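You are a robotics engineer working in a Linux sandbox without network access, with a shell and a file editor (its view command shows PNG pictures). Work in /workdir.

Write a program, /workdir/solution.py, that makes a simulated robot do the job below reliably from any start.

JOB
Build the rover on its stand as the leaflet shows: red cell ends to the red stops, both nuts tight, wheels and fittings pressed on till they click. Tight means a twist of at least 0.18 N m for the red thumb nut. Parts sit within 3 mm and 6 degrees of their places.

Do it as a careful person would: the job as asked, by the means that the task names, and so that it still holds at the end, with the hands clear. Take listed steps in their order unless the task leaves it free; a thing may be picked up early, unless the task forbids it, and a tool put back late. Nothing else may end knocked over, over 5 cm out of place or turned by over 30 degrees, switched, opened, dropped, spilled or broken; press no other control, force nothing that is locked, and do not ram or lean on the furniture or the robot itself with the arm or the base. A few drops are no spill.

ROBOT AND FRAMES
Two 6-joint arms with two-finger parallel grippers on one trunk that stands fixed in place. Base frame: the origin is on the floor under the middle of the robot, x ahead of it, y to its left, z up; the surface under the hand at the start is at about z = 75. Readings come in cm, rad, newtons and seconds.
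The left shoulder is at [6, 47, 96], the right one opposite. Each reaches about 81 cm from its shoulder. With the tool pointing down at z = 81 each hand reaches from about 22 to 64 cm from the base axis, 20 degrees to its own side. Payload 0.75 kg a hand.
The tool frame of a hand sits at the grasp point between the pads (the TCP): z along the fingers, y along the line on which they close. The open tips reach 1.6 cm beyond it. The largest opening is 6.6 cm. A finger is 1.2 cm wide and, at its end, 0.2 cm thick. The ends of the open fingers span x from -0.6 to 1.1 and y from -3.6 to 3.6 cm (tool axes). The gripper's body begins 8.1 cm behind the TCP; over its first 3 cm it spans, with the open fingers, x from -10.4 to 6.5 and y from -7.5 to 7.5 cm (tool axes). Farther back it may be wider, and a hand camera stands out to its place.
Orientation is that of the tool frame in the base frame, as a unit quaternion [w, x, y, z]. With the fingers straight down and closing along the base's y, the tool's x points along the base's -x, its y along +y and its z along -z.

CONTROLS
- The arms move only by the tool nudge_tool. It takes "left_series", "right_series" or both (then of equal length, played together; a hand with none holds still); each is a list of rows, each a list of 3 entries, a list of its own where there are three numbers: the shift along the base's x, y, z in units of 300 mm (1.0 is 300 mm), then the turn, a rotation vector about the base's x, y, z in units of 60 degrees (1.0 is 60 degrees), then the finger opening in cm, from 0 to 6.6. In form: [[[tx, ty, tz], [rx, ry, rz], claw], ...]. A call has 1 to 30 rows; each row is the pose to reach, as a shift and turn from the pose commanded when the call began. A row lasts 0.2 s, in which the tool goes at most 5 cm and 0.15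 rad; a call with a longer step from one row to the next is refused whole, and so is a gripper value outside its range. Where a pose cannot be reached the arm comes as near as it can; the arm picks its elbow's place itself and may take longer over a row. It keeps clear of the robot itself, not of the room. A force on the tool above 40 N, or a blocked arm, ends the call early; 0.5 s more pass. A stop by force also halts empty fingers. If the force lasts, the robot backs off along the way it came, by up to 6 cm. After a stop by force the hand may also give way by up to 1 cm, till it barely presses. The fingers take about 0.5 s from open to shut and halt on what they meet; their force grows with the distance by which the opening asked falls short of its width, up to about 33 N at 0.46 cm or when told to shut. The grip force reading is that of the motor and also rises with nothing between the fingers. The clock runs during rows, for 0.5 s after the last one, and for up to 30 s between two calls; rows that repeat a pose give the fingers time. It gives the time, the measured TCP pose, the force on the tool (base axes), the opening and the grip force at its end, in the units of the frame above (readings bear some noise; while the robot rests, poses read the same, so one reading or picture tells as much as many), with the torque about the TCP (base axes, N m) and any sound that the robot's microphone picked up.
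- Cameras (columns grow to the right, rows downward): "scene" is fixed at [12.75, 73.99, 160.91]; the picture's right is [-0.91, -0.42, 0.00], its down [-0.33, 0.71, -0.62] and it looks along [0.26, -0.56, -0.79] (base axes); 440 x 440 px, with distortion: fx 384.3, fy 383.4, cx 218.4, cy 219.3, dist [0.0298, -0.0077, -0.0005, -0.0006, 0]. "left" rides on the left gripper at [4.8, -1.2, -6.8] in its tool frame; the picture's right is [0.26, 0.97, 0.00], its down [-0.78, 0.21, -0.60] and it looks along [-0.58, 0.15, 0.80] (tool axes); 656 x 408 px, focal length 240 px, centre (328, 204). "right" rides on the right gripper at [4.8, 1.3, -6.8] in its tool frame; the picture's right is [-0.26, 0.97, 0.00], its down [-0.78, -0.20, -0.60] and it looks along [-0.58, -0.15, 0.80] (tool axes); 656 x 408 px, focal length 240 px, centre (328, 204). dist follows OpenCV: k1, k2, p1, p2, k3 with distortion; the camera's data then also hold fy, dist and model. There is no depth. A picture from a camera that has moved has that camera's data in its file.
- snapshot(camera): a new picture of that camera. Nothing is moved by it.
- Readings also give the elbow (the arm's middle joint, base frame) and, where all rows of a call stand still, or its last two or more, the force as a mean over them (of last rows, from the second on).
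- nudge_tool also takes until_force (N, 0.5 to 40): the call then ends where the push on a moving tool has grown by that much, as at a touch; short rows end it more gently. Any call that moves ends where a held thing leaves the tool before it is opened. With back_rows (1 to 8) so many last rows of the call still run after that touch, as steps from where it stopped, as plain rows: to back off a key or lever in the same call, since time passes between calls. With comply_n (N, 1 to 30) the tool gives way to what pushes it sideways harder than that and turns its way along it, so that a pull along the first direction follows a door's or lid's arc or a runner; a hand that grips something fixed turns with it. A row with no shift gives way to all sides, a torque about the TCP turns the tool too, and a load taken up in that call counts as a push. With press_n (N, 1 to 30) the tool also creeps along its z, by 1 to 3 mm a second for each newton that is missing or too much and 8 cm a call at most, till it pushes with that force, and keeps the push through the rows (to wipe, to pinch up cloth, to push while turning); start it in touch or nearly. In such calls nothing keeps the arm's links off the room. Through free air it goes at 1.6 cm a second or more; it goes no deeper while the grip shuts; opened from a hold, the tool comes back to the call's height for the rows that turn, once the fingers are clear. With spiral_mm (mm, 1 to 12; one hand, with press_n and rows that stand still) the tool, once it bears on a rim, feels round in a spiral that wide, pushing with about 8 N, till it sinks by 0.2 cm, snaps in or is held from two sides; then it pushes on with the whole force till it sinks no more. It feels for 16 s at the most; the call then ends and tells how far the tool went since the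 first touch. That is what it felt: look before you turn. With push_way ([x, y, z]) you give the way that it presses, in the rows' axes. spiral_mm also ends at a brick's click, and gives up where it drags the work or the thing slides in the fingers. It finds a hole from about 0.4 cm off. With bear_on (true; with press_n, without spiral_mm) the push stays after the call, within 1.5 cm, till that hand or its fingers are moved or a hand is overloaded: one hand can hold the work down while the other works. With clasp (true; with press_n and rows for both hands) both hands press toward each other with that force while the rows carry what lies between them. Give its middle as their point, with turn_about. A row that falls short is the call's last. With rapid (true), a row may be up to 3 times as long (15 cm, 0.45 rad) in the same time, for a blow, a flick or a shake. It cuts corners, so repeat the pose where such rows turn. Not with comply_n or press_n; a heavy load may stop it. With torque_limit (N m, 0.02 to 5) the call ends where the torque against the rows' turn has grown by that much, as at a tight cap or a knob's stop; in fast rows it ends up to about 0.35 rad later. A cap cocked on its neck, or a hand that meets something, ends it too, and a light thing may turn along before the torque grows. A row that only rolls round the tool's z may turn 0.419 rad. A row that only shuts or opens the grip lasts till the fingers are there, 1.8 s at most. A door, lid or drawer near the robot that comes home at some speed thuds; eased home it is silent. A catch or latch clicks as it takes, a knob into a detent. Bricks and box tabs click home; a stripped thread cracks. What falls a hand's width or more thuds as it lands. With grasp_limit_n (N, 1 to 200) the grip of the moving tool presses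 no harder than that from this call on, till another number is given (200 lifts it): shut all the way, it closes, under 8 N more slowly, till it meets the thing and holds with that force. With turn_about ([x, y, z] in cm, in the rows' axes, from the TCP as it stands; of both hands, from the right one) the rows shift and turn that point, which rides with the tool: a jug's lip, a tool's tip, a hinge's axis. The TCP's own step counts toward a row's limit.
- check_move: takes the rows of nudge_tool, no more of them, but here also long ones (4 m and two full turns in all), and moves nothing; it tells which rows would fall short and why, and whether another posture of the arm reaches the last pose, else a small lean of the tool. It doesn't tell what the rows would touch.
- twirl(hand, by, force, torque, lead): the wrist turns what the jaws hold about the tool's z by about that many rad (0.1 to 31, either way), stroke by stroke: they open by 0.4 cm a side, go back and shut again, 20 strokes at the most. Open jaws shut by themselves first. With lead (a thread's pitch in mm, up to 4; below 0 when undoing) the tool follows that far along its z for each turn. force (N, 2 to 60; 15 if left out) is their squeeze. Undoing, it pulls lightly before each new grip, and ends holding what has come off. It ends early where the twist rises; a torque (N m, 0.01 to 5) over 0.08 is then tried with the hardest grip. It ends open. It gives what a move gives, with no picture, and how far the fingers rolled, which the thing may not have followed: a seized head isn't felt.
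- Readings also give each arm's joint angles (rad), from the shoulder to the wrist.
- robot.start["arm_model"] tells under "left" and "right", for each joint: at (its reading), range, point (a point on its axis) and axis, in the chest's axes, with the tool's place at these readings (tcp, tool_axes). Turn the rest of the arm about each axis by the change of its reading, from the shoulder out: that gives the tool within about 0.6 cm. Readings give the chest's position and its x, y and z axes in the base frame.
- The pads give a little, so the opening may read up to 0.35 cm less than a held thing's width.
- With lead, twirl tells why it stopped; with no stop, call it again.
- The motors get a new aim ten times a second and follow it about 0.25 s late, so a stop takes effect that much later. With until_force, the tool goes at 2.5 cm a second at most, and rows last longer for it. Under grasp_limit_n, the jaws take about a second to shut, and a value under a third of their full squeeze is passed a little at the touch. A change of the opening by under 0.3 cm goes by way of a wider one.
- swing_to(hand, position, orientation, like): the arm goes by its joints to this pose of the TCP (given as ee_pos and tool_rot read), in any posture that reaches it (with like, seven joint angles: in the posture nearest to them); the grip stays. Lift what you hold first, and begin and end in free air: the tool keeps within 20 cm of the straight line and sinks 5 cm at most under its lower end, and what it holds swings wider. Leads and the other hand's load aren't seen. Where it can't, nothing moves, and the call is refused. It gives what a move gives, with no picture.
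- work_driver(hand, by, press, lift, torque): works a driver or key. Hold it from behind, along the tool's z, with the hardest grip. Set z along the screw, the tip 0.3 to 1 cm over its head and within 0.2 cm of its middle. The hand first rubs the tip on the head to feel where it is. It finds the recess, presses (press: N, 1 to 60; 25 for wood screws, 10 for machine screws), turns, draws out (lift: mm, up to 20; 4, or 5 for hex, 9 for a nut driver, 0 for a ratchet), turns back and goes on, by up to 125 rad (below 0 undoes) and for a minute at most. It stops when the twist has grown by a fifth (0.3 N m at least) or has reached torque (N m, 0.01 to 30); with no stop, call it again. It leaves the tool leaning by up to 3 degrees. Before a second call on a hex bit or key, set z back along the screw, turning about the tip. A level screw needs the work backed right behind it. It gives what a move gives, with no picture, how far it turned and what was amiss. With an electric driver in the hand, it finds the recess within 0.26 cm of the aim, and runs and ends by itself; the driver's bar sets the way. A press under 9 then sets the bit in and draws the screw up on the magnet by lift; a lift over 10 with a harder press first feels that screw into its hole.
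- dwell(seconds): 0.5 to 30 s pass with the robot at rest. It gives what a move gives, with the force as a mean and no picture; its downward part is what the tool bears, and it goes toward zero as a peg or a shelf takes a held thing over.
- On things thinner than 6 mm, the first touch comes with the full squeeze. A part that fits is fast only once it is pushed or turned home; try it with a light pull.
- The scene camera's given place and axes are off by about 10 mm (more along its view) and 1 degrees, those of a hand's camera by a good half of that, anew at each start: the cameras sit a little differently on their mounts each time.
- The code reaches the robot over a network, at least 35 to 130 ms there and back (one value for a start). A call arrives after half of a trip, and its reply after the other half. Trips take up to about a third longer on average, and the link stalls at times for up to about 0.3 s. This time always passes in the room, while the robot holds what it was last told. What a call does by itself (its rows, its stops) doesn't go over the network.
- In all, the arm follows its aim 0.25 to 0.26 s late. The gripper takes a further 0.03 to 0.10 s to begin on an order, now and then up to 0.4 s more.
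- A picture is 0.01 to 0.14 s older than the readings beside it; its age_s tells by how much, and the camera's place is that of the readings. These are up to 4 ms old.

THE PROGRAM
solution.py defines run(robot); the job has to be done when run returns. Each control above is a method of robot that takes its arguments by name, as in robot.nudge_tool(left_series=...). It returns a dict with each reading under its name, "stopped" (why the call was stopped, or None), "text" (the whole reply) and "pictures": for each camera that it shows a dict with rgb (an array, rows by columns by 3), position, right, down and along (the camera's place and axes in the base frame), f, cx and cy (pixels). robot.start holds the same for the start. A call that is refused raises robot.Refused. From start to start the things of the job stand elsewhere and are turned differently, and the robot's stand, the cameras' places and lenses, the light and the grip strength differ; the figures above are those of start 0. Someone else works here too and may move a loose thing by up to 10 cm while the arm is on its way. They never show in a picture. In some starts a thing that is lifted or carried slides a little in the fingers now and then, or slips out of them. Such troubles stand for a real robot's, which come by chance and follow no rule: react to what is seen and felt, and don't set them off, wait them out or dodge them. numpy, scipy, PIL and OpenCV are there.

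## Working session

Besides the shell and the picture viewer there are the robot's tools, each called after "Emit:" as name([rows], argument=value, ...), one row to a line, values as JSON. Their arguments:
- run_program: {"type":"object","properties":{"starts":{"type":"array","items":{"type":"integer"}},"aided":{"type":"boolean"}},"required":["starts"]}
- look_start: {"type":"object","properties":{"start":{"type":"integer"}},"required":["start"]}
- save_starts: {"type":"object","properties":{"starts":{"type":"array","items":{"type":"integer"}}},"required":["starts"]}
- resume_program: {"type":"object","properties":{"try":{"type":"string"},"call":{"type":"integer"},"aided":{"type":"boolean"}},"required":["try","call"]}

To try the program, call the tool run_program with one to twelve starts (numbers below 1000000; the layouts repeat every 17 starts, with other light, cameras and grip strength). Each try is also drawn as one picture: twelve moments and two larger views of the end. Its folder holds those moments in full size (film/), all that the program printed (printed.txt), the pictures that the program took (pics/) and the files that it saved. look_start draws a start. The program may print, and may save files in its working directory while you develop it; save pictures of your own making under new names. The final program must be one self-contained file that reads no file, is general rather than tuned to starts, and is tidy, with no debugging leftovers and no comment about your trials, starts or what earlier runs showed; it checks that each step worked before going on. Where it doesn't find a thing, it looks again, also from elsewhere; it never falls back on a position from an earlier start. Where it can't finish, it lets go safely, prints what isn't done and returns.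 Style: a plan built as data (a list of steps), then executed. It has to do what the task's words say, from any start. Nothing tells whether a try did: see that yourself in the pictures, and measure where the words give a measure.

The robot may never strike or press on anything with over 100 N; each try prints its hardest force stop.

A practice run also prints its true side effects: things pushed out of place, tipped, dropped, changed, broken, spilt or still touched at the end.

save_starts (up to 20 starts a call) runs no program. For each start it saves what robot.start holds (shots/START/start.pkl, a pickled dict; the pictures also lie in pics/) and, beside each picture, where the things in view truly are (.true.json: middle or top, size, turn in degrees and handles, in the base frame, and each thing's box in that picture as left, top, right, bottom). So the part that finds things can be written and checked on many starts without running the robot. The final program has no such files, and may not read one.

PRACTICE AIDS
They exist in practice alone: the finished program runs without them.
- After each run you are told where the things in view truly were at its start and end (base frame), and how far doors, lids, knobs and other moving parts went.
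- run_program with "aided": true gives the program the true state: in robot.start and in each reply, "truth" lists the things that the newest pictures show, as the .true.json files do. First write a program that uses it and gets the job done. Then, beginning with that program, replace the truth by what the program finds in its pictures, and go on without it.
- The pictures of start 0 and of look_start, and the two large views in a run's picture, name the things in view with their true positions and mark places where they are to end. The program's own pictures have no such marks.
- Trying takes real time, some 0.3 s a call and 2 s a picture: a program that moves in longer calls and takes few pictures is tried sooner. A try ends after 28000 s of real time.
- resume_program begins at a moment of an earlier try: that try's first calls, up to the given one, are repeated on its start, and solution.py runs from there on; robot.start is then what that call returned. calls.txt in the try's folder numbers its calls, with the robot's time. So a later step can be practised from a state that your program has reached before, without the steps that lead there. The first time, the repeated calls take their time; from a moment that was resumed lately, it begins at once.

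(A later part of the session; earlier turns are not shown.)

```bash
cd /workdir; cat src/c_vision.py src/b_parts.py
```

```text
# ---------------------------------------------------------------- seeing

class Lens:
    """A pinhole camera at some pose."""

    def __init__(self, camera, f=240.0, middle=(328, 328), shape=(656, 656)):
        self.camera, self.f, self.middle = camera, f, np.array(middle) - 0.5
        self.height, self.width = shape
        self.blockers = []

    def project(self, points):
        camera = self.camera.astype(points.dtype)
        local = (points - camera[:3, 3]) @ camera[:3, :3]
        return local[..., :2] * (self.f / np.maximum(local[..., 2:], 0.3)) + self.middle.astype(points.dtype)

    def rays(self, pixels):
        flat = (np.asarray(pixels, float) - self.middle) / self.f
        return unit(np.concatenate([flat, np.ones_like(flat[..., :1])], -1)) @ self.camera[:3, :3].T

    def inside(self, pixels, margin=2):
        u, v = pixels[..., 0], pixels[..., 1]
        return (u >= margin) & (v >= margin) & (u < self.width - margin) & (v < self.height - margin)


class View(Lens):
    """One picture of a hand camera, with how well each pixel suits each material."""

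    def __init__(self, picture, camera, gain=(1, 1, 1)):
        super().__init__(camera, float(picture["f"]), (picture["cx"], picture["cy"]), picture["rgb"].shape[:2])
        self.rgb = picture["rgb"] * np.float32(gain)
        self.soft = cv2.GaussianBlur(self.rgb, (0, 0), 0.7)
        hue, saturation, value = cv2.split(cv2.cvtColor(self.soft, cv2.COLOR_RGB2HSV))
        saturation = saturation * value / (value + 12)
        suits = [ramp(saturation, 0.6 * least, 1.1 * least)
                 * ramp(np.abs((hue - middle + 180) % 360 - 180), 1.5 * spread, 0.7 * spread)
                 for middle, spread, least in HUES.values()]
        grey = ramp(saturation, 0.45, 0.25)
        suits += [ramp(value, 105, 50), ramp(value, 150, 100), grey * ramp(value, 26, 62),
                  *[(0.3 + 0.7 * ramp(saturation, 0.65, 0.45)) * (0.3 + 0.7 * ramp(value, 25, 55))] * 2, np.ones_like(value), np.ones_like(value)]
        self.suits, self.mask = np.array(suits, np.float32), np.zeros(value.shape, bool)

    def spot(self, pixels):
        at = (pixels + 0.5).astype(np.int32)
        return at[..., 1].clip(0, self.height - 1), at[..., 0].clip(0, self.width - 1)

    def suit(self, materials, pixels):
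        return self.suits[(materials, *self.spot(pixels))]

    def block(self, solids):
        """Notes the hand's own parts, which hide some of the picture."""
        self.blockers = solids
        coarse = np.stack(np.meshgrid(np.arange(2, self.width, 4), np.arange(2, self.height, 4)), -1)
        mask = cast(solids, self.camera[:3, 3], self.rays(coarse.reshape(-1, 2)))[1] >= 0
        mask = cv2.dilate(mask.reshape(coarse.shape[:2]).astype(np.uint8), np.ones((3, 3), np.uint8))
        self.mask = cv2.resize(mask, (self.width, self.height), interpolation=cv2.INTER_NEAREST) > 0

    def cover(self, solids):
        """A mask of the pixels that some solids take up."""
        mask = np.zeros(self.mask.shape, np.uint8)
        for solid in solids:
            if ((solid.corners - self.camera[:3, 3]) @ self.camera[:3, 2]).min() > 1:
                cv2.fillConvexPoly(mask, cv2.convexHull(np.int32(self.project(solid.corners).round())), 1)
        return mask > 0

    def open(self, pixels):
        return self.inside(pixels) & ~self.mask[self.spot(pixels)]

    def colours(self, pixels):
        pixels = pixels.astype(np.float32)
        return cv2.remap(self.rgb, pixels[..., 0], pixels[..., 1], cv2.INTER_LINEAR, borderMode=cv2.BORDER_REPLICATE)

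    def edges(self):
        """For a narrow and a wide tolerance and eight directions, how clear an edge runs near each pixel."""
        dx, dy = (cv2.Sobel(self.soft, -1, *order) / 8 for order in ((1, 0), (0, 1)))
        xx, yy, xy = (dx * dx).sum(2), (dy * dy).sum(2), (dx * dy).sum(2)
        along = np.arctan2(2 * xy, xx - yy) / 2 + PI / 2
        contrast = (xx + yy) / (3.5 + 0.05 * cv2.erode(self.soft.max(2), np.ones((3, 3)))) ** 2
        strength = contrast / (1 + contrast) * ramp((xx + yy) / cv2.dilate(xx + yy + 1, np.ones((3, 3))), 0.4, 0.8)
        narrow, wide, disc = [], [], cv2.getStructuringElement(cv2.MORPH_ELLIPSE, (5, 5))
        for k in range(8):
            fitting = (strength * ramp(np.abs(wrap(2 * along - k * PI / 4)), 1.15, 0.55)).astype(np.float32)
            narrow.append(cv2.blur(cv2.dilate(fitting, disc), (3, 3)))
            wide.append(cv2.blur(cv2.dilate(narrow[-1], disc), (5, 5)))
        maps = np.array([narrow, wide])
        return maps - 0.6 * maps.min(1, keepdims=True)


class Outline:
    """Points on those edges of some solids that a view should show, and what lies on their two sides."""

    def __init__(self, view, solids, others=(), spacing=4.0, most=500):
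        eye = view.camera[:3, 3]
        lines = [s.outlines(eye) for s in solids] + [h.outlines(eye, True) for s in solids for h in s.holes]
        owners = list(range(len(solids))) + [i for i, s in enumerate(solids) for _ in s.holes]
        owner = np.repeat(owners, [len(a) for a in lines])
        lines = np.concatenate(lines)
        ends = view.project(lines)
        lengths = np.minimum(np.linalg.norm(ends[:, 1] - ends[:, 0], axis=1), 500)
        total = np.cumsum(lengths)
        marks = np.arange(1, total[-1], max(np.clip(total[-1] / 120, 1.5, spacing), total[-1] / (3 * most)))
        line = np.searchsorted(total, marks)
        share = ((total[line] - marks) / lengths[line])[:, None]
        points = lines[line, 0] * share + lines[line, 1] * (1 - share)
        pixels = view.project(points)
        keep = view.inside(pixels, 3) & ((points - eye) @ view.camera[:3, 2] > 1)
        points, pixels, line = points[keep], pixels[keep], line[keep]
        tangent = unit(lines[line, 1] - lines[line, 0])
        along = unit(view.project(points + 0.01 * tangent) - pixels)
        normal = along[:, ::-1] * [1, -1]
        scene = list(solids) + list(others) + view.blockers
        rays = view.rays(np.concatenate([pixels - 1.2 * normal, pixels + 1.2 * normal, pixels]))
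        depth, index, facing = (a.reshape(3, len(points), *a.shape[1:]) for a in cast(scene, eye, rays))
        distance = np.linalg.norm(points - eye, axis=1)
        slack = 0.1 + 0.025 * distance
        material = np.array([CODE[s.material] for s in scene] + [OPEN])[index[:2]]
        for hole in (hole for solid in solids for hole in solid.holes):
            material[hole.distance(eye + rays[:2 * len(points)] * np.minimum(depth[:2], 999).reshape(-1, 1)).reshape(2, -1) < 0.001] = CODE[hole.material]
        front = depth[:2] < distance + slack
        shown = (depth[2] > distance - 0.05) & (depth[:2] > distance - slack).all(0)
        shown &= (front & (index[:2] >= 0) & (index[:2] < len(solids))).any(0)
        unlike = material[0] != material[1]
        crease = ((facing[0] * facing[1]).sum(1) < 0.8) | (front[0] != front[1])
        dark = np.isin(material, (CODE["black"], CODE["slate"])).all(0)
        keep = shown & (unlike | crease) & ~dark & (material != CODE["faint"]).all(0)
        if len(scene) > len(solids):
            fringe = view.rays(np.concatenate([pixels - 3.5 * normal, pixels + 3.5 * normal]))
            keep &= (cast(scene[len(solids):], eye, fringe)[0].reshape(2, -1) > distance - 2 * slack).all(0)
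        self.view, self.count = view, int(keep.sum())
        self.points, self.pixels, self.normal = points[keep], pixels[keep], normal[keep]
        self.tangent, self.share, self.line, self.owner = tangent[keep], share, line[keep], owner[line[keep]]
        self.material = material[:, keep]
        self.weight = np.where(unlike[keep], 1.0, 0.4)
        self.blur = np.hypot(1, 0.04 * view.f / distance[keep, None])

    def slopes(self, origin):
        """How many pixels each point moves across its edge for a small step of the body about origin."""
        axes, eye = self.view.camera[:3, :3], self.view.camera[:3, 3]
        local = (self.points - eye) @ axes
        across = (self.normal * local[:, :2]).sum(1) / local[:, 2]
        gradient = (np.c_[self.normal, -across] * (self.view.f / local[:, 2:])) @ axes.T
        return np.c_[gradient, np.cross(self.points - origin, gradient)]

    def evidence(self, reach):
        """Strength (0 to 1) and exact offset of the picture's edges at each whole pixel across the outline."""
        offsets = np.arange(-reach - 2, reach + 3)
        spots = self.pixels[:, None] + offsets[:, None] * self.normal[:, None]
        along = (self.normal[:, ::-1] * [1, -1])[:, None]
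        rows = [self.view.colours(spots + k * along) for k in (-1.2, 0, 1.2)]
        colours = sum(rows) / 3
        change = np.linalg.norm(colours[:, 2:] - colours[:, :-2], axis=2) / 2
        sideways = np.linalg.norm(rows[2] - rows[0], axis=2)[:, 2:-2] / 2.4
        before, here, after = change[:, :-2], change[:, 1:-1], change[:, 2:]
        peak = (here >= before) & (here > after)
        exact = offsets[2:-2] + peak * 0.5 * (before - after) / np.minimum(before - 2 * here + after, -1e-3)
        sides = colours[:, :-4].max(2), colours[:, 4:].max(2)
        light = np.minimum(*sides)
        contrast = (here / (3.5 + 0.05 * light)) ** 2
        strength = peak * contrast / (1 + contrast) * ramp(sideways / (here + 1e-3), 0.9, 0.4)
        first, second = (self.view.suit(material[:, None], spots) for material in self.material)
        polarity = first[:, :-4] - first[:, 4:] + second[:, 4:] - second[:, :-4]
        polarity += np.diff(np.int32(self.material == CODE["black"]), axis=0).T * (sides[0] - sides[1]) / (light + 30)
        needed = (DISTINCT[self.material].max(0) * (self.material[0] != self.material[1]))[:, None]
        strength *= (0.2 + 0.8 * first[:, :-4]) * (0.2 + 0.8 * second[:, 4:]) * (1 - needed * ramp(polarity, 0.35, 0))
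        return strength * self.view.inside(spots[:, 2:-2], 1), exact


class Fit:
    """A pose found in pictures: score is the share of the outline that was seen where it should be."""

    def __init__(self, where, score=0.0, count=0, information=None):
        self.pose, self.score, self.count = where, score, count
        self.information = np.zeros((6, 6)) if information is None else information


def spread(place, angle):
    """A covariance of a step from its standard deviations in cm and degrees."""
    return np.diag(np.r_[np.ones(3) * place, np.ones(3) * angle * DEG] ** 2)


def match(strength, exact, predicted, width):
    """Soft choice of an edge for each outline point: its weight and its offset."""
    chance = strength * np.exp(-0.5 * ((exact - predicted[:, None]) / width) ** 2)
    total = chance.sum(1)
    return total / (total + 0.12), (chance * exact).sum(1) / (total + 1e-9), chance.max(1)


def agreement(matched, weight, normal):
    """The share of an outline that is matched, with extra weight on the direction in which it is least so."""
    angles = np.arange(6) * PI / 6
    facing = weight[:, None] * (normal @ np.array([np.cos(angles), np.sin(angles)])) ** 6
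    mean = matched @ weight / weight.sum()
    return 0.65 * mean + 0.35 * ((matched @ facing + mean) / (facing.sum(0) + 2)).min()


def fit(views, solids, guess, covariance, others=(), rounds=3, tries=1500, riders=()):
    """Fits a body's edges to the pictures, from a guess of known covariance; others and riders may hide them."""
    random = np.random.default_rng(0)
    prior, where, result = np.linalg.inv(covariance), guess, Fit(guess)
    root = np.linalg.cholesky(covariance)
    for number in range(rounds):
        body = placed(solids, where)
        outlines = [o for o in (Outline(view, body, [*others, *placed(riders, where)]) for view in views) if o.count > 3]
        if sum(o.count for o in outlines) < 12:
            return Fit(guess)
        slopes = np.concatenate([o.slopes(where[:3, 3]) for o in outlines])
        weight, normal, blur = (np.concatenate(a) for a in zip(*((o.weight, o.normal, o.blur) for o in outlines)))
        doubt = np.sqrt(((slopes @ root) ** 2).sum(1).mean())
        reach = int(np.clip(2.5 * doubt * 0.45 ** number, 4, 26))
        strength, exact = (np.concatenate(a) for a in zip(*(o.evidence(reach) for o in outlines)))
        so_far = step_between(guess, where)
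        trust = min(1.0, 60 / weight.sum())
        starts, widths = [np.zeros(6)], (2.0, 1.4, 1.0, 0.8, 0.7, 0.7)
        if reach > 4 and tries:
            draws = random.normal(size=(tries, 6)) * random.choice([0.5, 1, 1.3], (tries, 1)) @ root.T * 0.45 ** number
            width = max(1.5, reach / 8)
            table = cv2.GaussianBlur(np.pad(strength, ((0, 0), (8, 8))), (17, 1), width) * width * 2.5
            table = np.minimum(table, 1) * weight[:, None]
            some = random.permutation(len(weight))[:150]
            column = np.rint(draws @ slopes[some].T).astype(int).clip(-reach - 8, reach + 8) + reach + 8
            starts += list(draws[np.argsort(-table[some, column].sum(1))[:6 if number == 0 else 2]])
            widths = (1.5 * width, 1.5 * width, width) + widths
        best = None
        for step in starts:
            for width in widths:
                sure, offset, _ = match(strength, exact, slopes @ step, np.maximum(width, 0.7 * blur))
                weighted = slopes * (sure * weight * trust / (0.5 * width) ** 2)[:, None]
                information = weighted.T @ slopes
                step = np.linalg.solve(information + prior, weighted.T @ offset - prior @ so_far)
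            score = agreement(match(strength, exact, slopes @ step, blur)[2], weight, normal)
            merit = score - 0.004 * (step + so_far) @ prior @ (step + so_far)
            if best is None or merit > best[0]:
                best = merit, score, step, information
        where = moved(where, best[2])
        result = Fit(where, best[1], len(weight), best[3])
        if number and np.abs(slopes @ best[2]).max() < 0.7:
            break
    return result


def exposure(view, kind, where, others=()):
    """Pixels and materials of some points that are in sight on a thing, and what share of it that is."""
    some = kind.sample
    points, materials = carry(where, kind.points[some]), kind.materials[some]
    eye = view.camera[:3, 3]
    facing = ((kind.normals[some] @ where[:3, :3].T) * unit(eye - points)).sum(1) > 0.2
    points, materials = points[facing], materials[facing]
    pixels, rays, distance = view.project(points), unit(points - eye), np.linalg.norm(points - eye, axis=1)
    outer = (cast(placed(kind.solids, where), eye, rays)[0] > distance - 0.05) & (materials != CODE["faint"])
    seen = outer & view.inside(pixels) & (rays @ view.camera[:3, 2] > 0.3)
    seen &= cast(list(others) + view.blockers, eye, rays)[0] > distance - 0.05
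    return pixels[seen], materials[seen], seen.sum() / max(outer.sum(), 1)


def filling(view, kind, where, others=()):
    """How well the picture's colours suit a thing at some pose, and what share of it is in sight."""
    pixels, materials, share = exposure(view, kind, where, others)
    suits = view.suit(materials, pixels)
    shares = [(suits[materials == m].mean(), np.sqrt((materials == m).sum())) for m in np.unique(materials)]
    fill = np.exp(sum(np.log(0.1 + 0.9 * a) * b for a, b in shares) / sum(b for _, b in shares)) if shares else 0.5
    return fill, share


@functools.cache
def template(kind, rest, bearing, slant):
    """Forty edge points, their directions, and forty coloured points of a resting thing seen from some side."""
    body, lying = placed(kind.solids, kind.rests[rest]), kind.rests[rest]
    camera = pose(carry(lying, kind.middle)) @ rot_z(bearing * PI / 12) @ rot_y((slant + 0.5) * PI / 12) @ shift(z=30) @ DOWN
    random, eye = np.random.default_rng(0), camera[:3, 3]
    outline = Outline(Lens(camera), body, spacing=1.5)
    weight = outline.weight * np.where((outline.material == OPEN).any(0), 2, 1)
    edge = random.permutation(np.searchsorted(np.cumsum(weight), (np.arange(40) + 0.5) / 40 * weight.sum()))
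    some = random.permutation(len(kind.points))[:900]
    points, materials = carry(lying, kind.points[some]), kind.materials[some]
    facing = -(unit(points - eye) * (kind.normals[some] @ lying[:3, :3].T)).sum(1)
    seen = (cast(body, eye, unit(points - eye))[0] > np.linalg.norm(points - eye, axis=1) - 0.03) & (facing > 0.25)
    weight = seen * facing / np.sqrt(np.bincount(materials, seen)[materials] + 1)
    spot = random.choice(len(points), 40, p=weight / weight.sum())
    return np.float32([outline.points[edge], outline.tangent[edge], points[spot]]), materials[spot]


def scan(view, kind, rest, wanted, taken, most):
    """Poses at which a picture suggests a thing lying in a given way; wanted places only, and not on taken pixels."""
    lying, eye = kind.rests[rest], view.camera[:3, 3]
    middle, pitch = carry(lying, kind.middle), np.clip(kind.size / 9, 0.35, 0.9)
    cells = np.stack(np.meshgrid(np.arange(*AREA[0], pitch), np.arange(*AREA[1], pitch),
                                 TABLE + kind.raised + middle[2]), -1).reshape(-1, 3)
    cells = cells[view.inside(view.project(cells)) & (np.linalg.norm(cells - eye, axis=1) < 50)
                  & ((cells - eye) @ view.camera[:3, 2] > 3)]
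    nearby = cv2.dilate(view.suits[kind.key] * ~view.mask, np.ones((15, 15)))
    busy = cv2.blur(view.edges[0].max(0) * ~view.mask, (41, 41))
    spots = view.spot(view.project(cells))
    cells = cells[(nearby[spots] > 0.5) & (busy[spots] > (0.08 if kind.size < 5 else 0)) & ~taken[spots] & wanted(cells)]
    if not len(cells):
        return []
    yaws = np.zeros(1) if kind.round and abs(lying[2, 2]) > 0.99 else np.arange(0, 2 * PI, PI / (18 if kind.size > 4.5 else 12))
    cell, yaw = (a.ravel() for a in np.meshgrid(np.arange(len(cells)), yaws))
    back = eye - cells
    slant = np.minimum(np.arccos(unit(back)[:, 2]) // (PI / 12), 5).astype(int)[cell]
    bearing = np.rint((np.arctan2(back[:, 1], back[:, 0])[cell] - yaw) / (PI / 12)).astype(int) % 24
    sides, side = np.unique(slant * 24 + bearing, return_inverse=True)
    shapes, materials = (np.array(a) for a in zip(*(template(kind, rest, k % 24, k // 24) for k in sides.tolist())))
    shapes = shapes - np.float32([middle, 0 * middle, middle])[:, None]
    for count, kept in ((10, 6000), (40, 1500)):
        own = shapes[side, :, :count]
        c, s = np.float32([np.cos(yaw), np.sin(yaw)])[..., None, None]
        own = np.stack([c * own[..., 0] - s * own[..., 1], s * own[..., 0] + c * own[..., 1], own[..., 2]], -1)
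        centres = np.float32(cells[cell, None])
        pixels, colour = view.project(centres + own[:, 0]), view.project(centres + own[:, 2])
        run = view.project(centres + own[:, 0] + 0.1 * own[:, 1]) - pixels
        way = np.rint(np.arctan2(run[..., 1], run[..., 0]) / (PI / 8)).astype(int) % 8
        score = np.where(view.open(pixels), view.edges[(int(kind.size > 5), way, *view.spot(pixels))], 0.4).mean(1)
        suits = np.where(taken[view.spot(colour)], 0.3, view.suit(materials[side, :count], colour))
        score *= np.where(view.open(colour), suits, 0.6).mean(1)
        best = np.argsort(-score)[:kept]
        cell, yaw, side, score = cell[best], yaw[best], side[best], score[best]
    found = []
    while len(found) < most and score.max() > 0.25:
        i = score.argmax()
        found.append(pose(cells[cell[i]]) @ rot_z(yaw[i]) @ pose(-middle) @ lying)
        score[(np.linalg.norm(cells[cell] - cells[cell[i]], axis=1) < 0.5 * kind.size)
              & (np.abs(wrap(2 * (yaw - yaw[i]))) < 1.2)] = 0
    return found


# ---------------------------------------------------------------- the things on the table

SIGNS = (1, -1)
LYING = rot_y(PI / 2)


def guide(xs, ys, zs, material, lead_x=0.0, lead_y=0.0):
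    """A wall whose first x and y faces are bevelled at the top."""
    top = (xs[0] + np.sign(xs[1] - xs[0]) * lead_x, xs[1]), (ys[0] + np.sign(ys[1] - ys[0]) * lead_y, ys[1])
    return Solid([*itertools.product(xs, ys, (zs[0], zs[1] - 0.18)), *itertools.product(*top, zs[1:])], material)


def stand_shape():
    pins = [lathe([(0, 0.375), (0.6, 0.375), (0.9, 0.22)], "metal", 0, 2.2 * s) for s in SIGNS]
    return [slab((-7.5, 7.5), (-5, 5), (-2.7, -1.76), 0.15, "slate"),
            slab((-5.53, 5.53), (-4.21, 4.21), (-1.76, 0), 0.1, "wood"), *pins]


def chassis_shape():
    holes = [rod((0, 0.4), 0.43, "open", 0, 2.2 * s) for s in SIGNS]
    solids = [slab((-9.49, 11.4), (-5.8, 5.8), (0, 0.4), 1.0, "orange", holes)]
    for a in SIGNS:
        solids += [box((9.23 * a, 9.5 * a), (-4, 4), (0.4, 2.89), "orange"), rod((0.4, 2.95), 0.7, "orange", 0, 4.7 * a),
                   lathe([(2.95, 0.29), (3.81, 0.29), (4.0, 0.2)], "metal", 0, 4.7 * a),
                   lathe([(0.4, 0.3), (1.38, 0.3), (1.5, 0.21)], "orange", 10.5, 2.8 * a),
                   box((6.2 * a - 1.35, 6.2 * a + 1.35), (-0.2, 0.2), (0.4, 1.59), "orange")]
        for b in SIGNS:
            solids.append(guide((2 * a - 1.23, 2 * a + 1.23), (3.35 * b, 3.69 * b), (0.4, 2.1),
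                                "red" if a == b else "black", lead_y=0.12))
            for c in SIGNS:
                xs = (6.2 * a + 1.35 * c, 6.2 * a + 1.65 * c)
                solids += [guide(xs, (0.2 * b, b), (0.4, 2.1), "orange", 0.12),
                           guide(xs, (4.6 * b, 5.55 * b), (0.4, 2.1), "orange", 0.12),
                           guide((6.2 * a + 0.41 * c, xs[1]), (5.55 * b, 5.8 * b), (0.4, 2.11), "orange", 0.12, 0.12),
                           guide((2 * a + 0.98 * c, 2 * a + 1.23 * c), (2.41 * b, 3.35 * b), (0.4, 1.46), "black", 0.1)]
    return solids


def motor_shape():
    return [rod((0, 0.44), 1.2, "black"), rod((0.44, 3.04), 1.21, "metal"), rod((3.04, 5.13), 1.245, "steel"),
            rod((5.13, 5.39), 0.355, "steel"), rod((5.39, 6.72), 0.28, "metal")]


def cell_shape():
    return [rod((0, 5.45), 0.9, "teal"), rod((5.45, 6.39), 0.9, "red"), rod((6.39, 6.5), 0.42, "metal")]


def bumper_shape():
    holes = [rod((0, 1.37), 0.31, "open", 0, 2.8 * s) for s in SIGNS]
    lamps = [rod((0.79, 1.0), 0.42, "yellow").at(shift(0, 0.8 * s, 2.19) @ LYING) for s in SIGNS]
    strip = lathe([(-4.88, 0.2), (-4.52, 0.45), (4.52, 0.45), (4.88, 0.2)], "black").at(shift(1, 0, 0.69) @ rot_x(PI / 2))
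    return [slab((-0.78, 0.9), (-4.79, 4.79), (0, 1.37), 0.4, "white", holes),
            slab((-0.72, 0.79), (-1.59, 1.59), (1.37, 2.64), 0.15, "white"), strip, *lamps]


def deck_shape():
    holes = [rod((0, 0.3), 0.35, "open", 0, 4.7 * s) for s in SIGNS]
    headers = [box((-7.6, -3.22), (1.75 * s, 2.28 * s), (0.3, 1.14), "black") for s in SIGNS]
    return [slab((-9.5, 9.5), (-5.6, 5.6), (0.05, 0.3), 1.0, "blue", holes), *headers,
            rod((0.3, 2.81), 1.29, "blue", 2.4, 0, [rod((1.75, 2.81), 0.83, "blue", 2.4, 0)]),
            box((7.65, 8.8), (-1.08, 1.08), (0.3, 1.19), "slate"),
            rod((0.3, 1.5), 0.66, "yellow", -8.22, 4.5, [rod((0.3, 1.5), 0.4, "open", -8.22, 4.5)])]


def nut_shape():
    knob = [(0.6, 1.2), (0.7, 1.28), (1.5, 1.28), (1.6, 1.19)]
    return [lathe(knob, "red", holes=[rod((0.6, 1.6), 0.32, "red")]), rod((0, 0.6), 0.8, "red")]


def sensor_shape():
    eyes = [rod((-0.46, 0.74), 0.8, "metal").at(shift(0, 1.32 * s, 2.15) @ LYING) for s in SIGNS]
    return [box((-0.62, -0.46), (-2.25, 2.25), (1.1, 3.2), "blue"), box((-0.6, 0.55), (-0.9, 0.9), (0.72, 1.1), "black"),
            box((-0.03, 0.03), (-0.71, 0.71), (0, 0.72), "yellow"), *eyes]


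def board_shape():
    solids = [box((-3, 3), (-2.4, 2.4), (1.11, 1.27), "green"), box((-3, -1.6), (-0.62, 0.62), (1.27, 2.2), "metal"),
              box((-0.1, 1.28), (-0.69, 0.69), (1.27, 1.38), "black"), rod((1.27, 1.89), 0.3, "slate", 2.19, 0.82),
              box((2.03, 2.28), (-1.13, -0.43), (1.27, 1.56), "metal")]
    for s in SIGNS:
        solids += [box((-2.03, 2.03), (1.76 * s, 2.22 * s), (1.27, 1.84), "black"),
                   box((-2.03, 2.03), (1.87 * s, 2.13 * s), (0.7, 1.11), "black"),
                   box((-1.95, 1.95), (1.97 * s, 2.03 * s), (0, 0.7), "faint")]
    return solids


def antenna_shape():
    return [rod((0, 0.84), 0.29, "faint"), lathe([(0.84, 0.6), (3.45, 0.6), (3.85, 0.414)], "black"),
            lathe([(3.85, 0.414), (8.54, 0.317), (8.68, 0.13)], "black")]


def lidar_shape():
    return [rod((0, 0.95), 0.8, "white"), rod((0.95, 2.23), 2.38, "white"), rod((2.23, 3.0), 2.2, "slate"),
            lathe([(3.0, 2.38), (3.48, 2.38), (3.8, 2.14)], "white")]


def wheel_shape():
    return [rod((0, 1.2), 0.77, "yellow"), rod((1.2, 3.41), 2.22, "yellow"),
            lathe([(1.22, 2.65), (1.48, 2.94), (3.1, 2.94), (3.39, 2.65)], "black")]


class Kind:
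    """A sort of thing. Its key material draws the eye; downs are the sides it can lie on, the usual one first."""

    def __init__(self, name, count, solids, key, clarity, downs, is_round=False, raised=0.2, flatness=(0.5, 5)):
        self.name, self.count, self.solids, self.key, self.round = name, count, solids, CODE[key], is_round
        self.raised, self.flatness, self.clarity = raised, flatness, clarity
        corners = np.concatenate([solid.corners for solid in solids])
        self.low, self.high = corners.min(0), corners.max(0)
        self.middle, self.size = (self.low + self.high) / 2, norm(self.high - self.low) / 2
        self.hull = Solid(corners[ConvexHull(corners).vertices], "open")
        self.points, self.normals, self.materials = skin(solids, max(0.3, self.size / 28))
        self.sample = thinned(self.points + 50 * self.materials[:, None], self.size / 14)
        self.fine, self.coarse = (self.points[thinned(self.points, spacing)] for spacing in (0.4, 1.3))
        biggest = max(solids, key=lambda solid: solid.radius)
        self.pivot = {"chassis": np.zeros(3), "motor": np.array([0, 0, 2.6]), "cell": self.middle}.get(name, biggest.centre)
        self.rests = []
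        for down in downs:
            lying = pose(axes=turn_onto(unit(down), [0, 0, -1]))
            self.rests.append(shift(z=-carry(lying, corners)[:, 2].min()) @ lying)

    def twins(self, where):
        """The pose turned end for end, if that looks much the same."""
        if self.round and abs(where[2, 2]) > 0.9 or self.name == "stand":
            return []
        pivot = carry(where, self.pivot)
        return [pose(pivot) @ rot_z(PI) @ pose(-pivot) @ where]


UNDER, OVER, FRONT, BACK, FLANK = (0, 0, -1), (0, 0, 1), (1, 0, 0), (-1, 0, 0), (0, 1, 0)
STAND = Kind("stand", 1, stand_shape(), "wood", 0.69, [UNDER], raised=0, flatness=(0.05, 0.2))
CHASSIS = Kind("chassis", 1, chassis_shape(), "orange", 0.54, [UNDER, OVER], raised=0.4, flatness=(0.3, 1))
DECK = Kind("deck", 1, deck_shape(), "blue", 0.54, [UNDER, OVER], raised=0.9)
WHEEL = Kind("wheel", 4, wheel_shape(), "black", 0.67, [FRONT, OVER, (0.5, 0, -1)], True, 0.4, (0.3, 3))
CELL = Kind("cell", 2, cell_shape(), "teal", 0.5, [FRONT, UNDER], True, 0.4, (0.3, 3))
MOTOR = Kind("motor", 4, motor_shape(), "metal", 0.66, [FRONT, UNDER], True, 0.4, (0.3, 3))
BOARD = Kind("board", 1, board_shape(), "green", 0.54, [UNDER, OVER])
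NUT = Kind("nut", 2, nut_shape(), "red", 0.77, [UNDER, OVER, FRONT], True)
BUMPER = Kind("bumper", 1, bumper_shape(), "black", 0.52, [UNDER, BACK, FRONT, OVER], raised=0.4)
LIDAR = Kind("lidar", 1, lidar_shape(), "white", 0.64, [UNDER, OVER, FRONT], True)
SENSOR = Kind("sensor", 1, sensor_shape(), "blue", 0.46, [FRONT, BACK, UNDER, OVER, FLANK])
ANTENNA = Kind("antenna", 1, antenna_shape(), "black", 0.76, [UNDER, FRONT], True, 0.4)
KIT = STAND, CHASSIS, DECK, WHEEL, CELL, MOTOR, BOARD, NUT, BUMPER, LIDAR, SENSOR, ANTENNA
```

```bash
cd /workdir; cat src/g_planner.py src/e_zchart.py dev/hooks.py dev/redo.py dev/t1.py
```

```text
# ---------------------------------------------------------------- grips, and room for the hand

X, Y, Z = np.eye(3)
SPINS = np.array([rot_z(k * PI / 20) for k in range(40)])


@functools.cache
def hand_shape(gap):
    solids = fingers(gap) + knuckles(gap) + HAND_BODY
    return np.array([s.planes for s in solids]), np.concatenate([s.corners for s in solids])


def clearance(tool, gap, points):
    """How far some points are from the fingers and from the rest of the hand."""
    local = (points - tool[:3, 3]) @ tool[:3, :3]
    local = local[(np.abs(local[:, :2]) < (13, 10)).all(1) & (local[:, 2] < 3.5) & (local[:, 2] > -26)]
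    planes = hand_shape(round(gap, 1))[0]
    distance = (local @ planes[..., :3].reshape(-1, 3).T + planes[..., 3].ravel()).reshape(-1, len(planes), 6).max(2)
    return distance[:, :2].min(initial=2), distance[:, 2:].min(initial=2.5)


def headroom(tools, gap):
    """How high the fingers and the rest of the hand are over the table."""
    heights = tools[..., 2, :3] @ hand_shape(round(gap, 1))[1].T + tools[..., 2, 3:] - TABLE
    return heights[..., :16].min(-1), heights[..., 16:].min(-1)


def crowding(finger_room, body_room):
    cost = 2 * ramp(finger_room, 0.35, 0) ** 2 + 3 * ramp(body_room, 2.2, 0.4) ** 2
    return np.where((finger_room > 0) & (body_room > 0.4), cost, np.inf)


class Grip:
    """A way to hold a thing: the tool's pose in the thing's frame, the thing's width there and the opening before."""

    def __init__(self, tool, width, opening, cost):
        self.tool, self.width, self.opening, self.cost = tool, width, opening, cost


def grips(point, closing, approach, width, depth, leans=(0, 15, -15, 30, -30), room=0.6, cost=0.0, tip=TIP):
    """Grips whose tips pass a point by some depth, leaning about the line on which they close."""
    out = []
    for lean, sign in itertools.product(leans, SIGNS):
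        y, z = sign * np.array(closing, float), turn(np.array(closing) * lean * DEG) @ approach
        tool = pose(point + depth * z, np.array([np.cross(y, z), y, z]).T) @ pose(-tip)
        out.append(Grip(tool, width, min(width + 2 * room, WIDEST), cost + (lean / 40) ** 2))
    return out


WIDE = (0, 15, -15, 30, -30, 42, -42)
# By its top end the antenna is offered to the other hand.
OFFER = grips((0, 0, 7.0), Y, -Z, 0.7, 0.45, (-55,), 0.9)[0]
HAND = Kind("hand", 0, fingers(OFFER.width) + knuckles(OFFER.width) + HAND_BODY, "black", 1, [])
GRIPS = {
    STAND: grips((0, 0, 0.45), Y, -Z, 5.15, 0.33, (0, 8, -8), 0.55),
    CHASSIS: [g for s in SIGNS for g in grips((6.2 * s, 0, 1.35), X, -Z, 3.3, 0, (0, 15, -15), 0.3)],
    MOTOR: grips((0, 0, 2.6), Y, X, 2.44, 0.5, WIDE, 0.45) + grips((0, 0, 2.6), Y, Z, 2.44, 0.5, (45, -45), cost=1)[:2]
    + grips((0, 0, 3.6), Y, -Z, 2.5, 0.5, (45,), cost=1),
    CELL: grips((0, 0, 3.25), Y, X, 1.8, 0.4, WIDE, 0.5) + grips((0, 0, 3.6), Y, -Z, 1.8, 0.4, (45,), cost=1),
    BUMPER: grips((0.15, 0, 1.95), Y, -Z, 3.16, 0, WIDE + (52, -52)),
    DECK: [g for a in range(0, 180, 30) for g in grips((2.4, 0, 1.5), rot_z(a * DEG)[:3, 0], -Z, 2.56, 0.3)],
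    NUT: grips((0, 0, 1.0), Y, -Z, 2.55, 0.3, (0, 6, -6, 12, -12, 24, -24, 40, -40, 49, -49), tip=TIP * Z),
    SENSOR: grips((-0.54, 0, 2.15), Y, -Z, 4.5, 0.55, (0, 20, -20, 35, 45, 55, 70, 90, 135, -70, -90, -110), 0.45)
    + grips((-0.54, 0, 2.45), Y, -Z, 4.5, 0.45, (-42, -48, -52), 0.45, -1)
    + grips((-0.54, 0, 1.6), Y, -Z, 4.5, 0.35, (-123, -132, -141), 0.45, -8)
    + [g for s in SIGNS for g in grips((-0.54, 1.75 * s, 2.15), Z, X, 2.1, 0.5, s * np.array([0, -20, -33, -42, -50]), cost=1.5)]
    + [g for s in SIGNS for g in grips((-0.54, 0, 2.15), unit([0, 4.5, 2.1 * s]), X, 4.9, 0.5, (42, -42, 50.5, -50.5), cost=3)],
    BOARD: [g for x in (0, -1.5, 1.5) for g in grips((x, 0, 1.19), Y, -Z, 4.8, 0.45, WIDE + (49, -49), cost=abs(x) / 2)]
    + grips((0, 0, 1.19), X, -Z, 6.0, 0.45, WIDE, cost=4),
    ANTENNA: grips((0, 0, 2.5), Y, -Z, 1.2, 0.4, WIDE + (55, -55, 70, -70), 0.8) + [OFFER],
    LIDAR: grips((0, 0, 2.0), Y, -Z, 4.76, 0.45, WIDE + (50, -50)),
    WHEEL: grips((0, 0, 2.3), Y, X, 5.88, 0.4, (0, 8, -8, 15, -15, 22, -22, 30, -30, 42, -42, 55, -55, 90, -90))
    + grips((-2.55, 0, 2.3), Z, X, 2.2, 0.55, (0, 20, -20, 40, -40), 0.5, 0.8),
}


def hand_poses(arm, kind, where, obstacles, run_up=None):
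    """For each grip on a thing at some pose, the least cost of holding it there, and the tool's pose for that."""
    spins, out = SPINS if kind.round else SPINS[:1], []
    for grip in GRIPS[kind]:
        tools = where @ spins @ grip.tool
        back = tools.copy()
        back[:, :3, 3] -= 3.5 * tools[:, :3, 2] if run_up is None else run_up
        costs = strain(arm.tool.joints_for(tools)) + 0.3 * strain(arm.tool.joints_for(back)) + grip.cost / 2
        costs += 2.5 * (1 + tools[:, 2, 2]) + crowding(*headroom(tools, grip.opening))
        costs += 1.5 * ramp(unit(tools[:, :3, :3] @ (arm.mount[:3, 3] - TIP))[:, 2], 0.6, 0.1)
        best = np.inf, None
        for k in np.argsort(costs):
            if costs[k] >= best[0]:
                break
            room = np.minimum(clearance(tools[k], grip.opening, obstacles), clearance(back[k], grip.opening, obstacles))
            if run_up is None and 0 < room[0] and room[1] <= 0.4:
                steeper = tools[k], tools[k] @ shift(z=-2), shift(z=2) @ back[k]
                room = np.min([clearance(tool, grip.opening, obstacles) for tool in steeper], 0)
            if costs[k] + crowding(*room) < best[0]:
                best = costs[k] + crowding(*room), tools[k]
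        out.append(best)
    return np.array([cost for cost, _ in out]), [tool for _, tool in out]


def joint_way(arm, postures):
    """Rows along straight lines of the joints, from the present posture through some others."""
    path = [arm.joints]
    for posture in postures:
        start = path[-1]
        tools = [arm.linkage.tool(start + (posture - start) * share) for share in np.linspace(0, 1, 7)]
        steps = np.array([step_between(a, b) for a, b in zip(tools, tools[1:])])
        count = int(6 * max(np.linalg.norm(steps[:, :3], axis=1).max() / 4.2, np.linalg.norm(steps[:, 3:], axis=1).max() / 0.13)) + 1
        path += [start + (posture - start) * (k + 1) / count for k in range(count)]
    return np.array(path[1:-1] + [path[-1] + (path[-2] - path[-1]) * share for share in (0.4, 0.1, 0)])


def way_room(arm, path, obstacles, height=0.8):
    """For each posture on a path, how far the hand and what it holds stay from some points and from a height over the table."""
    rooms = []
    for posture in path:
        tool = arm.tool.pose_at(posture)
        room = min(*clearance(tool, max(arm.gap, arm.claw), obstacles), *headroom(tool, WIDEST))
        if arm.held is not None:
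            kind, where = arm.held.kind, tool @ arm.held.local
            near = obstacles[np.linalg.norm(obstacles - carry(where, kind.middle), axis=1) < kind.size + 2.5]
            room = min(room, kind.hull.distance(carry(inv(where), near)).min(initial=2.5) - 0.2,
                       carry(where, kind.hull.corners)[:, 2].min() - TABLE - height)
        rooms.append(room)
    return np.array(rooms)


def plan_way(arm, target, obstacles):
    """A path of postures to a tool pose that keeps clear of some points, over them if need be."""
    goal, best = arm.tool.joints_for(target), (-np.inf, None)
    ends, end_rooms = np.array([arm.pose[:2, 3], target[:2, 3]]), way_room(arm, [arm.joints, goal], obstacles) - 0.1
    inward = unit((arm.linkage.shoulder - (target[:3, 3] + arm.pose[:3, 3]) / 2) * [1, 1, 0])
    for rise, pull in ((0, 0), (2, 0), (5, 0), (9, 0), (5, 6), (13, 6), (9, 13), (16, 13)):
        level = max(target[2, 3], arm.pose[2, 3]) + rise
        vias = []
        for end in (arm.pose, target) if rise else ():
            for extra in (0, 2, 4, 7, 10):
                via = arm.tool.joints_for(pose((pull + extra) * inward + (level - end[2, 3]) * UP) @ end)
                if np.isfinite(strain(via)):
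                    vias.append(via)
                    break
        path = joint_way(arm, vias + [goal])
        fine = np.concatenate([path, (path + np.r_[[arm.joints], path[:-1]]) / 2])
        away = np.linalg.norm(np.array([arm.tool.pose_at(posture)[:2, 3] for posture in fine])[:, None] - ends, axis=2)
        rooms = way_room(arm, fine, obstacles)
        margin = (rooms - np.minimum((end_rooms + 0.25 * away).min(1), 1.9)).min()
        if margin >= 0:
            return path
        if rooms.min() >= min(*end_rooms, 0.5):
            best = max(best, (margin, path), key=lambda entry: entry[0])
    if best[1] is None:
        raise Trouble("no clear way for the hand")
    return best[1]


class Chart:
    """The table from above, in cells of 1 cm: where it is bare, and where the leaflet's easel stands."""

    CELLS = np.stack(np.meshgrid(np.arange(*AREA[0]), np.arange(*AREA[1]), TABLE, indexing="ij"), -1)[:, :, 0]

    def __init__(self):
        self.bare, self.paper = np.zeros(self.CELLS.shape[:2], bool), np.zeros(self.CELLS.shape[:2])
        self.easel = np.zeros((0, 3))

    def cell(self, points):
        at = np.rint(points[..., :2] - self.CELLS[0, 0, :2]).astype(int).clip(0, np.array(self.bare.shape) - 1)
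        return at[..., 0], at[..., 1]

    def add(self, view):
        pixels, offsets = view.project(self.CELLS), self.CELLS - view.camera[:3, 3]
        spots, distance = view.spot(pixels), np.linalg.norm(offsets, axis=2)
        seen = view.open(pixels) & (offsets @ view.camera[:3, 2] > 3)
        colours = view.soft[spots]
        pale = (colours.min(2) > 0.75 * colours.max(2)) & (colours.max(2) > 70)
        calm = cv2.blur(view.edges[0].max(0), (5, 5))[spots] < 0.12
        self.bare |= seen & pale & calm & (distance < 42)
        warmth = (colours[..., 0] - colours[..., 1]) / (colours.max(2) + 20)
        self.paper += seen * (ramp(warmth, 0.01, 0.04) * (2 - calm) - pale * calm) * ramp(distance, 70, 30)

    def find_easel(self):
        """Puts points on the sheet whose foot has paper behind it and none before or beside it."""
        paper, best = np.tanh(self.paper), (-np.inf, None)
        along, across = (a.ravel() for a in np.meshgrid(np.arange(-23.5, 24), np.arange(-3.5, 5)))
        inside = np.where((np.abs(along) < 20.5) & (across > 0), 1, -1)
        feet = self.CELLS[(self.CELLS[..., 0] > 58) & (np.abs(self.CELLS[..., 1] - 20) < 25)]
        for yaw in np.arange(-28, 29, 2) * DEG:
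            scores = paper[self.cell(feet[:, None] + carry(rot_z(yaw), np.c_[across, along, 0 * along]))] @ inside
            best = max(best, (scores.max(), pose(feet[scores.argmax()]) @ rot_z(yaw)), key=lambda entry: entry[0])
        self.easel = carry(best[1], [(0.25 * z - 1, y, z) for z in range(32) for y in range(-22, 23)])

    def room(self):
        """For each cell, how far it is to the nearest one that isn't bare."""
        return cv2.distanceTransform(np.pad(self.bare, 1).astype(np.uint8), cv2.DIST_L2, 5)[1:-1, 1:-1]

    def grazing(self, tool, gap):
        """The cost of the hand's body hanging low over rims, holders and other clutter."""
        corners = carry(tool, hand_shape(round(gap, 1))[1][16:])
        return 3 * (ramp(corners[:, 2] - TABLE, 2.6, 1.2) * (self.room()[self.cell(corners)] < 1.5)).max()


# ================= development hooks =================
import pickle, sys, os, time, traceback, base64, zlib
np.set_printoptions(precision=2, suppress=True, linewidth=200)
DEV = dict(calls=0, log=open('log.txt', 'w'), pics=[], t0=time.time(), time=0)
def say(*a):
    print('[%d %.0fs]' % (DEV['calls'], DEV['time']), *a, file=DEV['log'], flush=True)
class Spy:
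    def __init__(s, r): s.r = r; s.start = r.start; s.Refused = r.Refused
    def __getattr__(s, k):
        def call(**kw):
            out = getattr(s.r, k)(**kw); DEV['calls'] += 1; DEV['time'] = out.get('time_s', DEV['time']); DEV['reply'] = out
            extra = [l for l in out['text'].splitlines() if not l.startswith(('time_s', 'left_', 'right_', 'chest', 'left joints allow', 'right joints allow', 'Picture', 'picture'))][:4] if k != 'snapshot' or out.get('heard') else []
            if out.get('stopped') or extra: say('   !', k, out.get('stopped'), extra)
            with open('replies.pkl', 'ab') as f: pickle.dump((DEV['calls'], k, kw, {a: b for a, b in out.items() if a != 'pictures'}), f)
            return out
        return call
def wrap_method(cls, name, after):
    old = getattr(cls, name)
    def new(self, *a, **k):
        out = old(self, *a, **k); after(self, out, *a, **k); return out
    setattr(cls, name, new)
_obs = World.observe
def observe(self, eye, view, thing, *a, **k):
    before = inv(eye.pose) @ thing.pose; self.last = None; out = _obs(self, eye, view, thing, *a, **k)
    if self.last is not None:
        d = step_between(before, inv(eye.pose) @ thing.pose); f, q, share = self.last
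        DEV['pics'].append((DEV['calls'], thing.kind.name, out, inv(view.camera) @ f.pose, eye.side))
        if not DEV.get('quiet'): say('  see', thing.kind.name, out, 'q%.2f sh%.2f n%d' % (q, share, f.count), 'd', d[:3], (d[3:] / DEG).round(1))
    return out
World.observe = observe
def _snap(self, view):
    with open('views.pkl', 'ab') as f: pickle.dump((DEV['calls'], self.side, cv2.imencode('.png', view.rgb.clip(0, 255).astype(np.uint8))[1], view.camera, self.pose, self.gap), f)
wrap_method(Arm, 'snapshot', _snap)
wrap_method(Arm, 'jaws', lambda s, o, *a, **k: say('  jaws', s.side, a, 'gap', s.gap))
def _settle(s, o, target, tol, along=None, point=TIP): say('  settled', s.miss(target, point), (step_between(s.pose, target)[3:] / DEG).round(1), 'F', s.force)
wrap_method(Arm, 'settle', _settle)
wrap_method(Workshop, 'route', lambda s, o, t, *g: say('route', t.kind.name, t.middle, o[0].side, 'grip', GRIPS[t.kind].index(o[1]), 'lean %.0f' % np.degrees(np.arccos(-o[2][2, 2])), 'relay', None if o[3] is None else o[3][:3, 3]))
wrap_method(Workshop, 'relocate', lambda s, o, a, v, t, *k: say('relocate', t.kind.name, o, t.middle))
class Pickler(pickle.Pickler):
    def persistent_id(s, o):
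        if isinstance(o, Kind): return ('kind', o.name)
        if isinstance(o, Grip): return ('grip', [(k.name, G.index(o)) for k, G in GRIPS.items() if o in G][0])
        if isinstance(o, (Spy, View)): return ('robot' if isinstance(o, Spy) else 'none', 0)
        if isinstance(o, type) and globals().get(o.__name__) is o and o.__module__ == Kind.__module__: return ('class', o.__name__)
class Unpickler(pickle.Unpickler):
    def persistent_load(s, p):
        kinds = {k.name: k for k in globals().values() if isinstance(k, Kind)}
        return {'kind': lambda: kinds[p[1]], 'grip': lambda: GRIPS[kinds[p[1][0]]][p[1][1]], 'robot': lambda: DEV.get('robot'), 'none': lambda: None, 'class': lambda: globals()[p[1]]}[p[0]]()
def save_state(b, tag=''):
    b.world.last = None
    with open('state_%d.pkl' % DEV['calls'], 'wb') as f: Pickler(f).dump(b)
    say('STATE', tag)
def begin(robot):
    DEV['robot'] = Spy(robot)
    if RESUME is None: return Builder(DEV['robot'])
    import io
    DEV['calls'] = RESUME[0]
    b = Unpickler(io.BytesIO(zlib.decompress(base64.b64decode(RESUME[1])))).load()
    b.shunned = {k: v if len(v) == 2 * len(GRIPS[k]) else np.zeros(2 * len(GRIPS[k])) for k, v in b.shunned.items()}
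    return b
def finish():
    pickle.dump(DEV['pics'], open('fits.pkl', 'wb')); say('END real %.0fs' % (time.time() - DEV['t0']))
def things(b):
    say('things', '; '.join('%s %.1f %s' % (t.kind.name, t.credit, t.middle.round(1)) for t in b.world.things))
def rel(b, seat, thing):
    where, way = b.goal(seat); now = nearest_spin(thing.pose, where) if thing.kind.round else thing.pose
    base = b.parts[seat.base].pose; d = step_between(inv(base) @ where, inv(base) @ now)
    return 'off seat %s %s' % (base[:3, :3].T @ (thing.middle - carry(where, thing.kind.middle)), (d[3:] / DEG).round(1))
def _bear(s, o, target, *a, **k): say('  bore' if not a else '  rubbed %.2f' % (norm((target - a[5])[:3, 3]) / 2), s.miss(target), (step_between(s.pose, target)[3:] / DEG).round(1), 'F', s.force, 'gap', s.gap)
wrap_method(Arm, 'bear', _bear)
wrap_method(Builder, 'misfit', lambda s, o, seat, thing: say('  misfit %.2f %.2f %.1f' % (o[0], norm(o[1]), o[2] / DEG), rel(s, seat, thing)))
wrap_method(Builder, 'enter', lambda s, o, arm, seat: say('enter', o))
wrap_method(Builder, 'roll', lambda s, o, arm, axis, hold, a, b, push=None: say('  roll %.0f twist %.2f' % ((b - a) / DEG, arm.torque[2]), (inv(axis) @ arm.pose @ inv(hold))[:3, 3]))
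wrap_method(Builder, 'press_home', lambda s, o, *a: say('press_home', o))
wrap_method(Builder, 'burden', lambda s, o, st: say('burden %.1f' % o, st[:2, 3], '%.0f' % (heading(st) / DEG)))
wrap_method(Builder, 'rehearse', lambda s, o, st: say('  rehearse', '; '.join('%s g%.1f h%.1f' % (t.kind.name, c.min(), h) for t, (c, h) in o.items() if c.min() > 3 or h > 1)))
wrap_method(Builder, 'draw', lambda s, o, st, step: say('drawn', step_between(st.pose, step), step_between(s.stand_was, nearest_spin(st.pose, s.stand_was))[:3], '%.0f' % (wrap(2 * (heading(st.pose) - heading(s.stand_was))) / 2 / DEG)))
wrap_method(Builder, 'seated', lambda s, o, arm, seat, t: say('SEATED', seat.name, o, rel(s, seat, t)))
# helpers: load a saved state, redo fits on recorded pictures
exec(open('/workdir/dev/show.py').read().split("if __name__")[0])
class Unp(pickle.Unpickler):
    def persistent_load(s,p): return {'kind':lambda:KINDS[p[1]],'grip':lambda:GRIPS[KINDS[p[1][0]]][p[1][1]],'robot':lambda:None,'none':lambda:None,'class':lambda:globals()[p[1]]}[p[0]]()
def state(run,c): return Unp(open(f'/workdir/runs/{run}/state_{c}.pkl','rb')).load()
def fits(run): return pickle.load(open(f'/workdir/runs/{run}/fits.pkl','rb'))
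def fitted(run,c,name): v=getview(run,c); return [v.camera@f[3] for f in fits(run) if f[0]==v.call and f[1]==name][-1]
def put(b,run,c,side):
    arm=b.arms[side]; v=getview(run,c); q=arm.linkage.joints(v.tool)-arm.tool.offsets
    arm.tool.take(q,arm.linkage.tool(q)[:3,3]); arm.gap=v.gap; arm.aim(v); v.block(v.blockers); return arm,v
def attempt(builder, name, action, arguments):
    try:
        action(builder, *arguments); return True
    except (Trouble, builder.robot.Refused) as trouble:
        say('TROUBLE', name, trouble, ' < '.join(f.name for f in traceback.extract_tb(trouble.__traceback__)[:0:-1] if f.name != 'new')); print('[%d] %s: %s' % (DEV['calls'], name, str(trouble)[:70]))
        DEV['troubles'] = DEV.get('troubles', 0) + 1
        if DEV['troubles'] > 14: raise RuntimeError('too many troubles')
        return False
def run(robot):
    b = begin(robot)
    try:
        for b.step in range(getattr(b, 'step', 0), len(PLAN)):
            step = PLAN[b.step]; save_state(b, step[0]); DEV['quiet'] = b.step == 0
            if not carry_out(b, step): print('FAILED', step[0]); break
            if b.step == 0: things(b)
        else: print('BUILT')
        carry_out(b, ("park", Builder.park, []))
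    except Exception:
        say(traceback.format_exc()[-1500:]); print('CRASH', traceback.format_exc()[-200:])
    finish()
```

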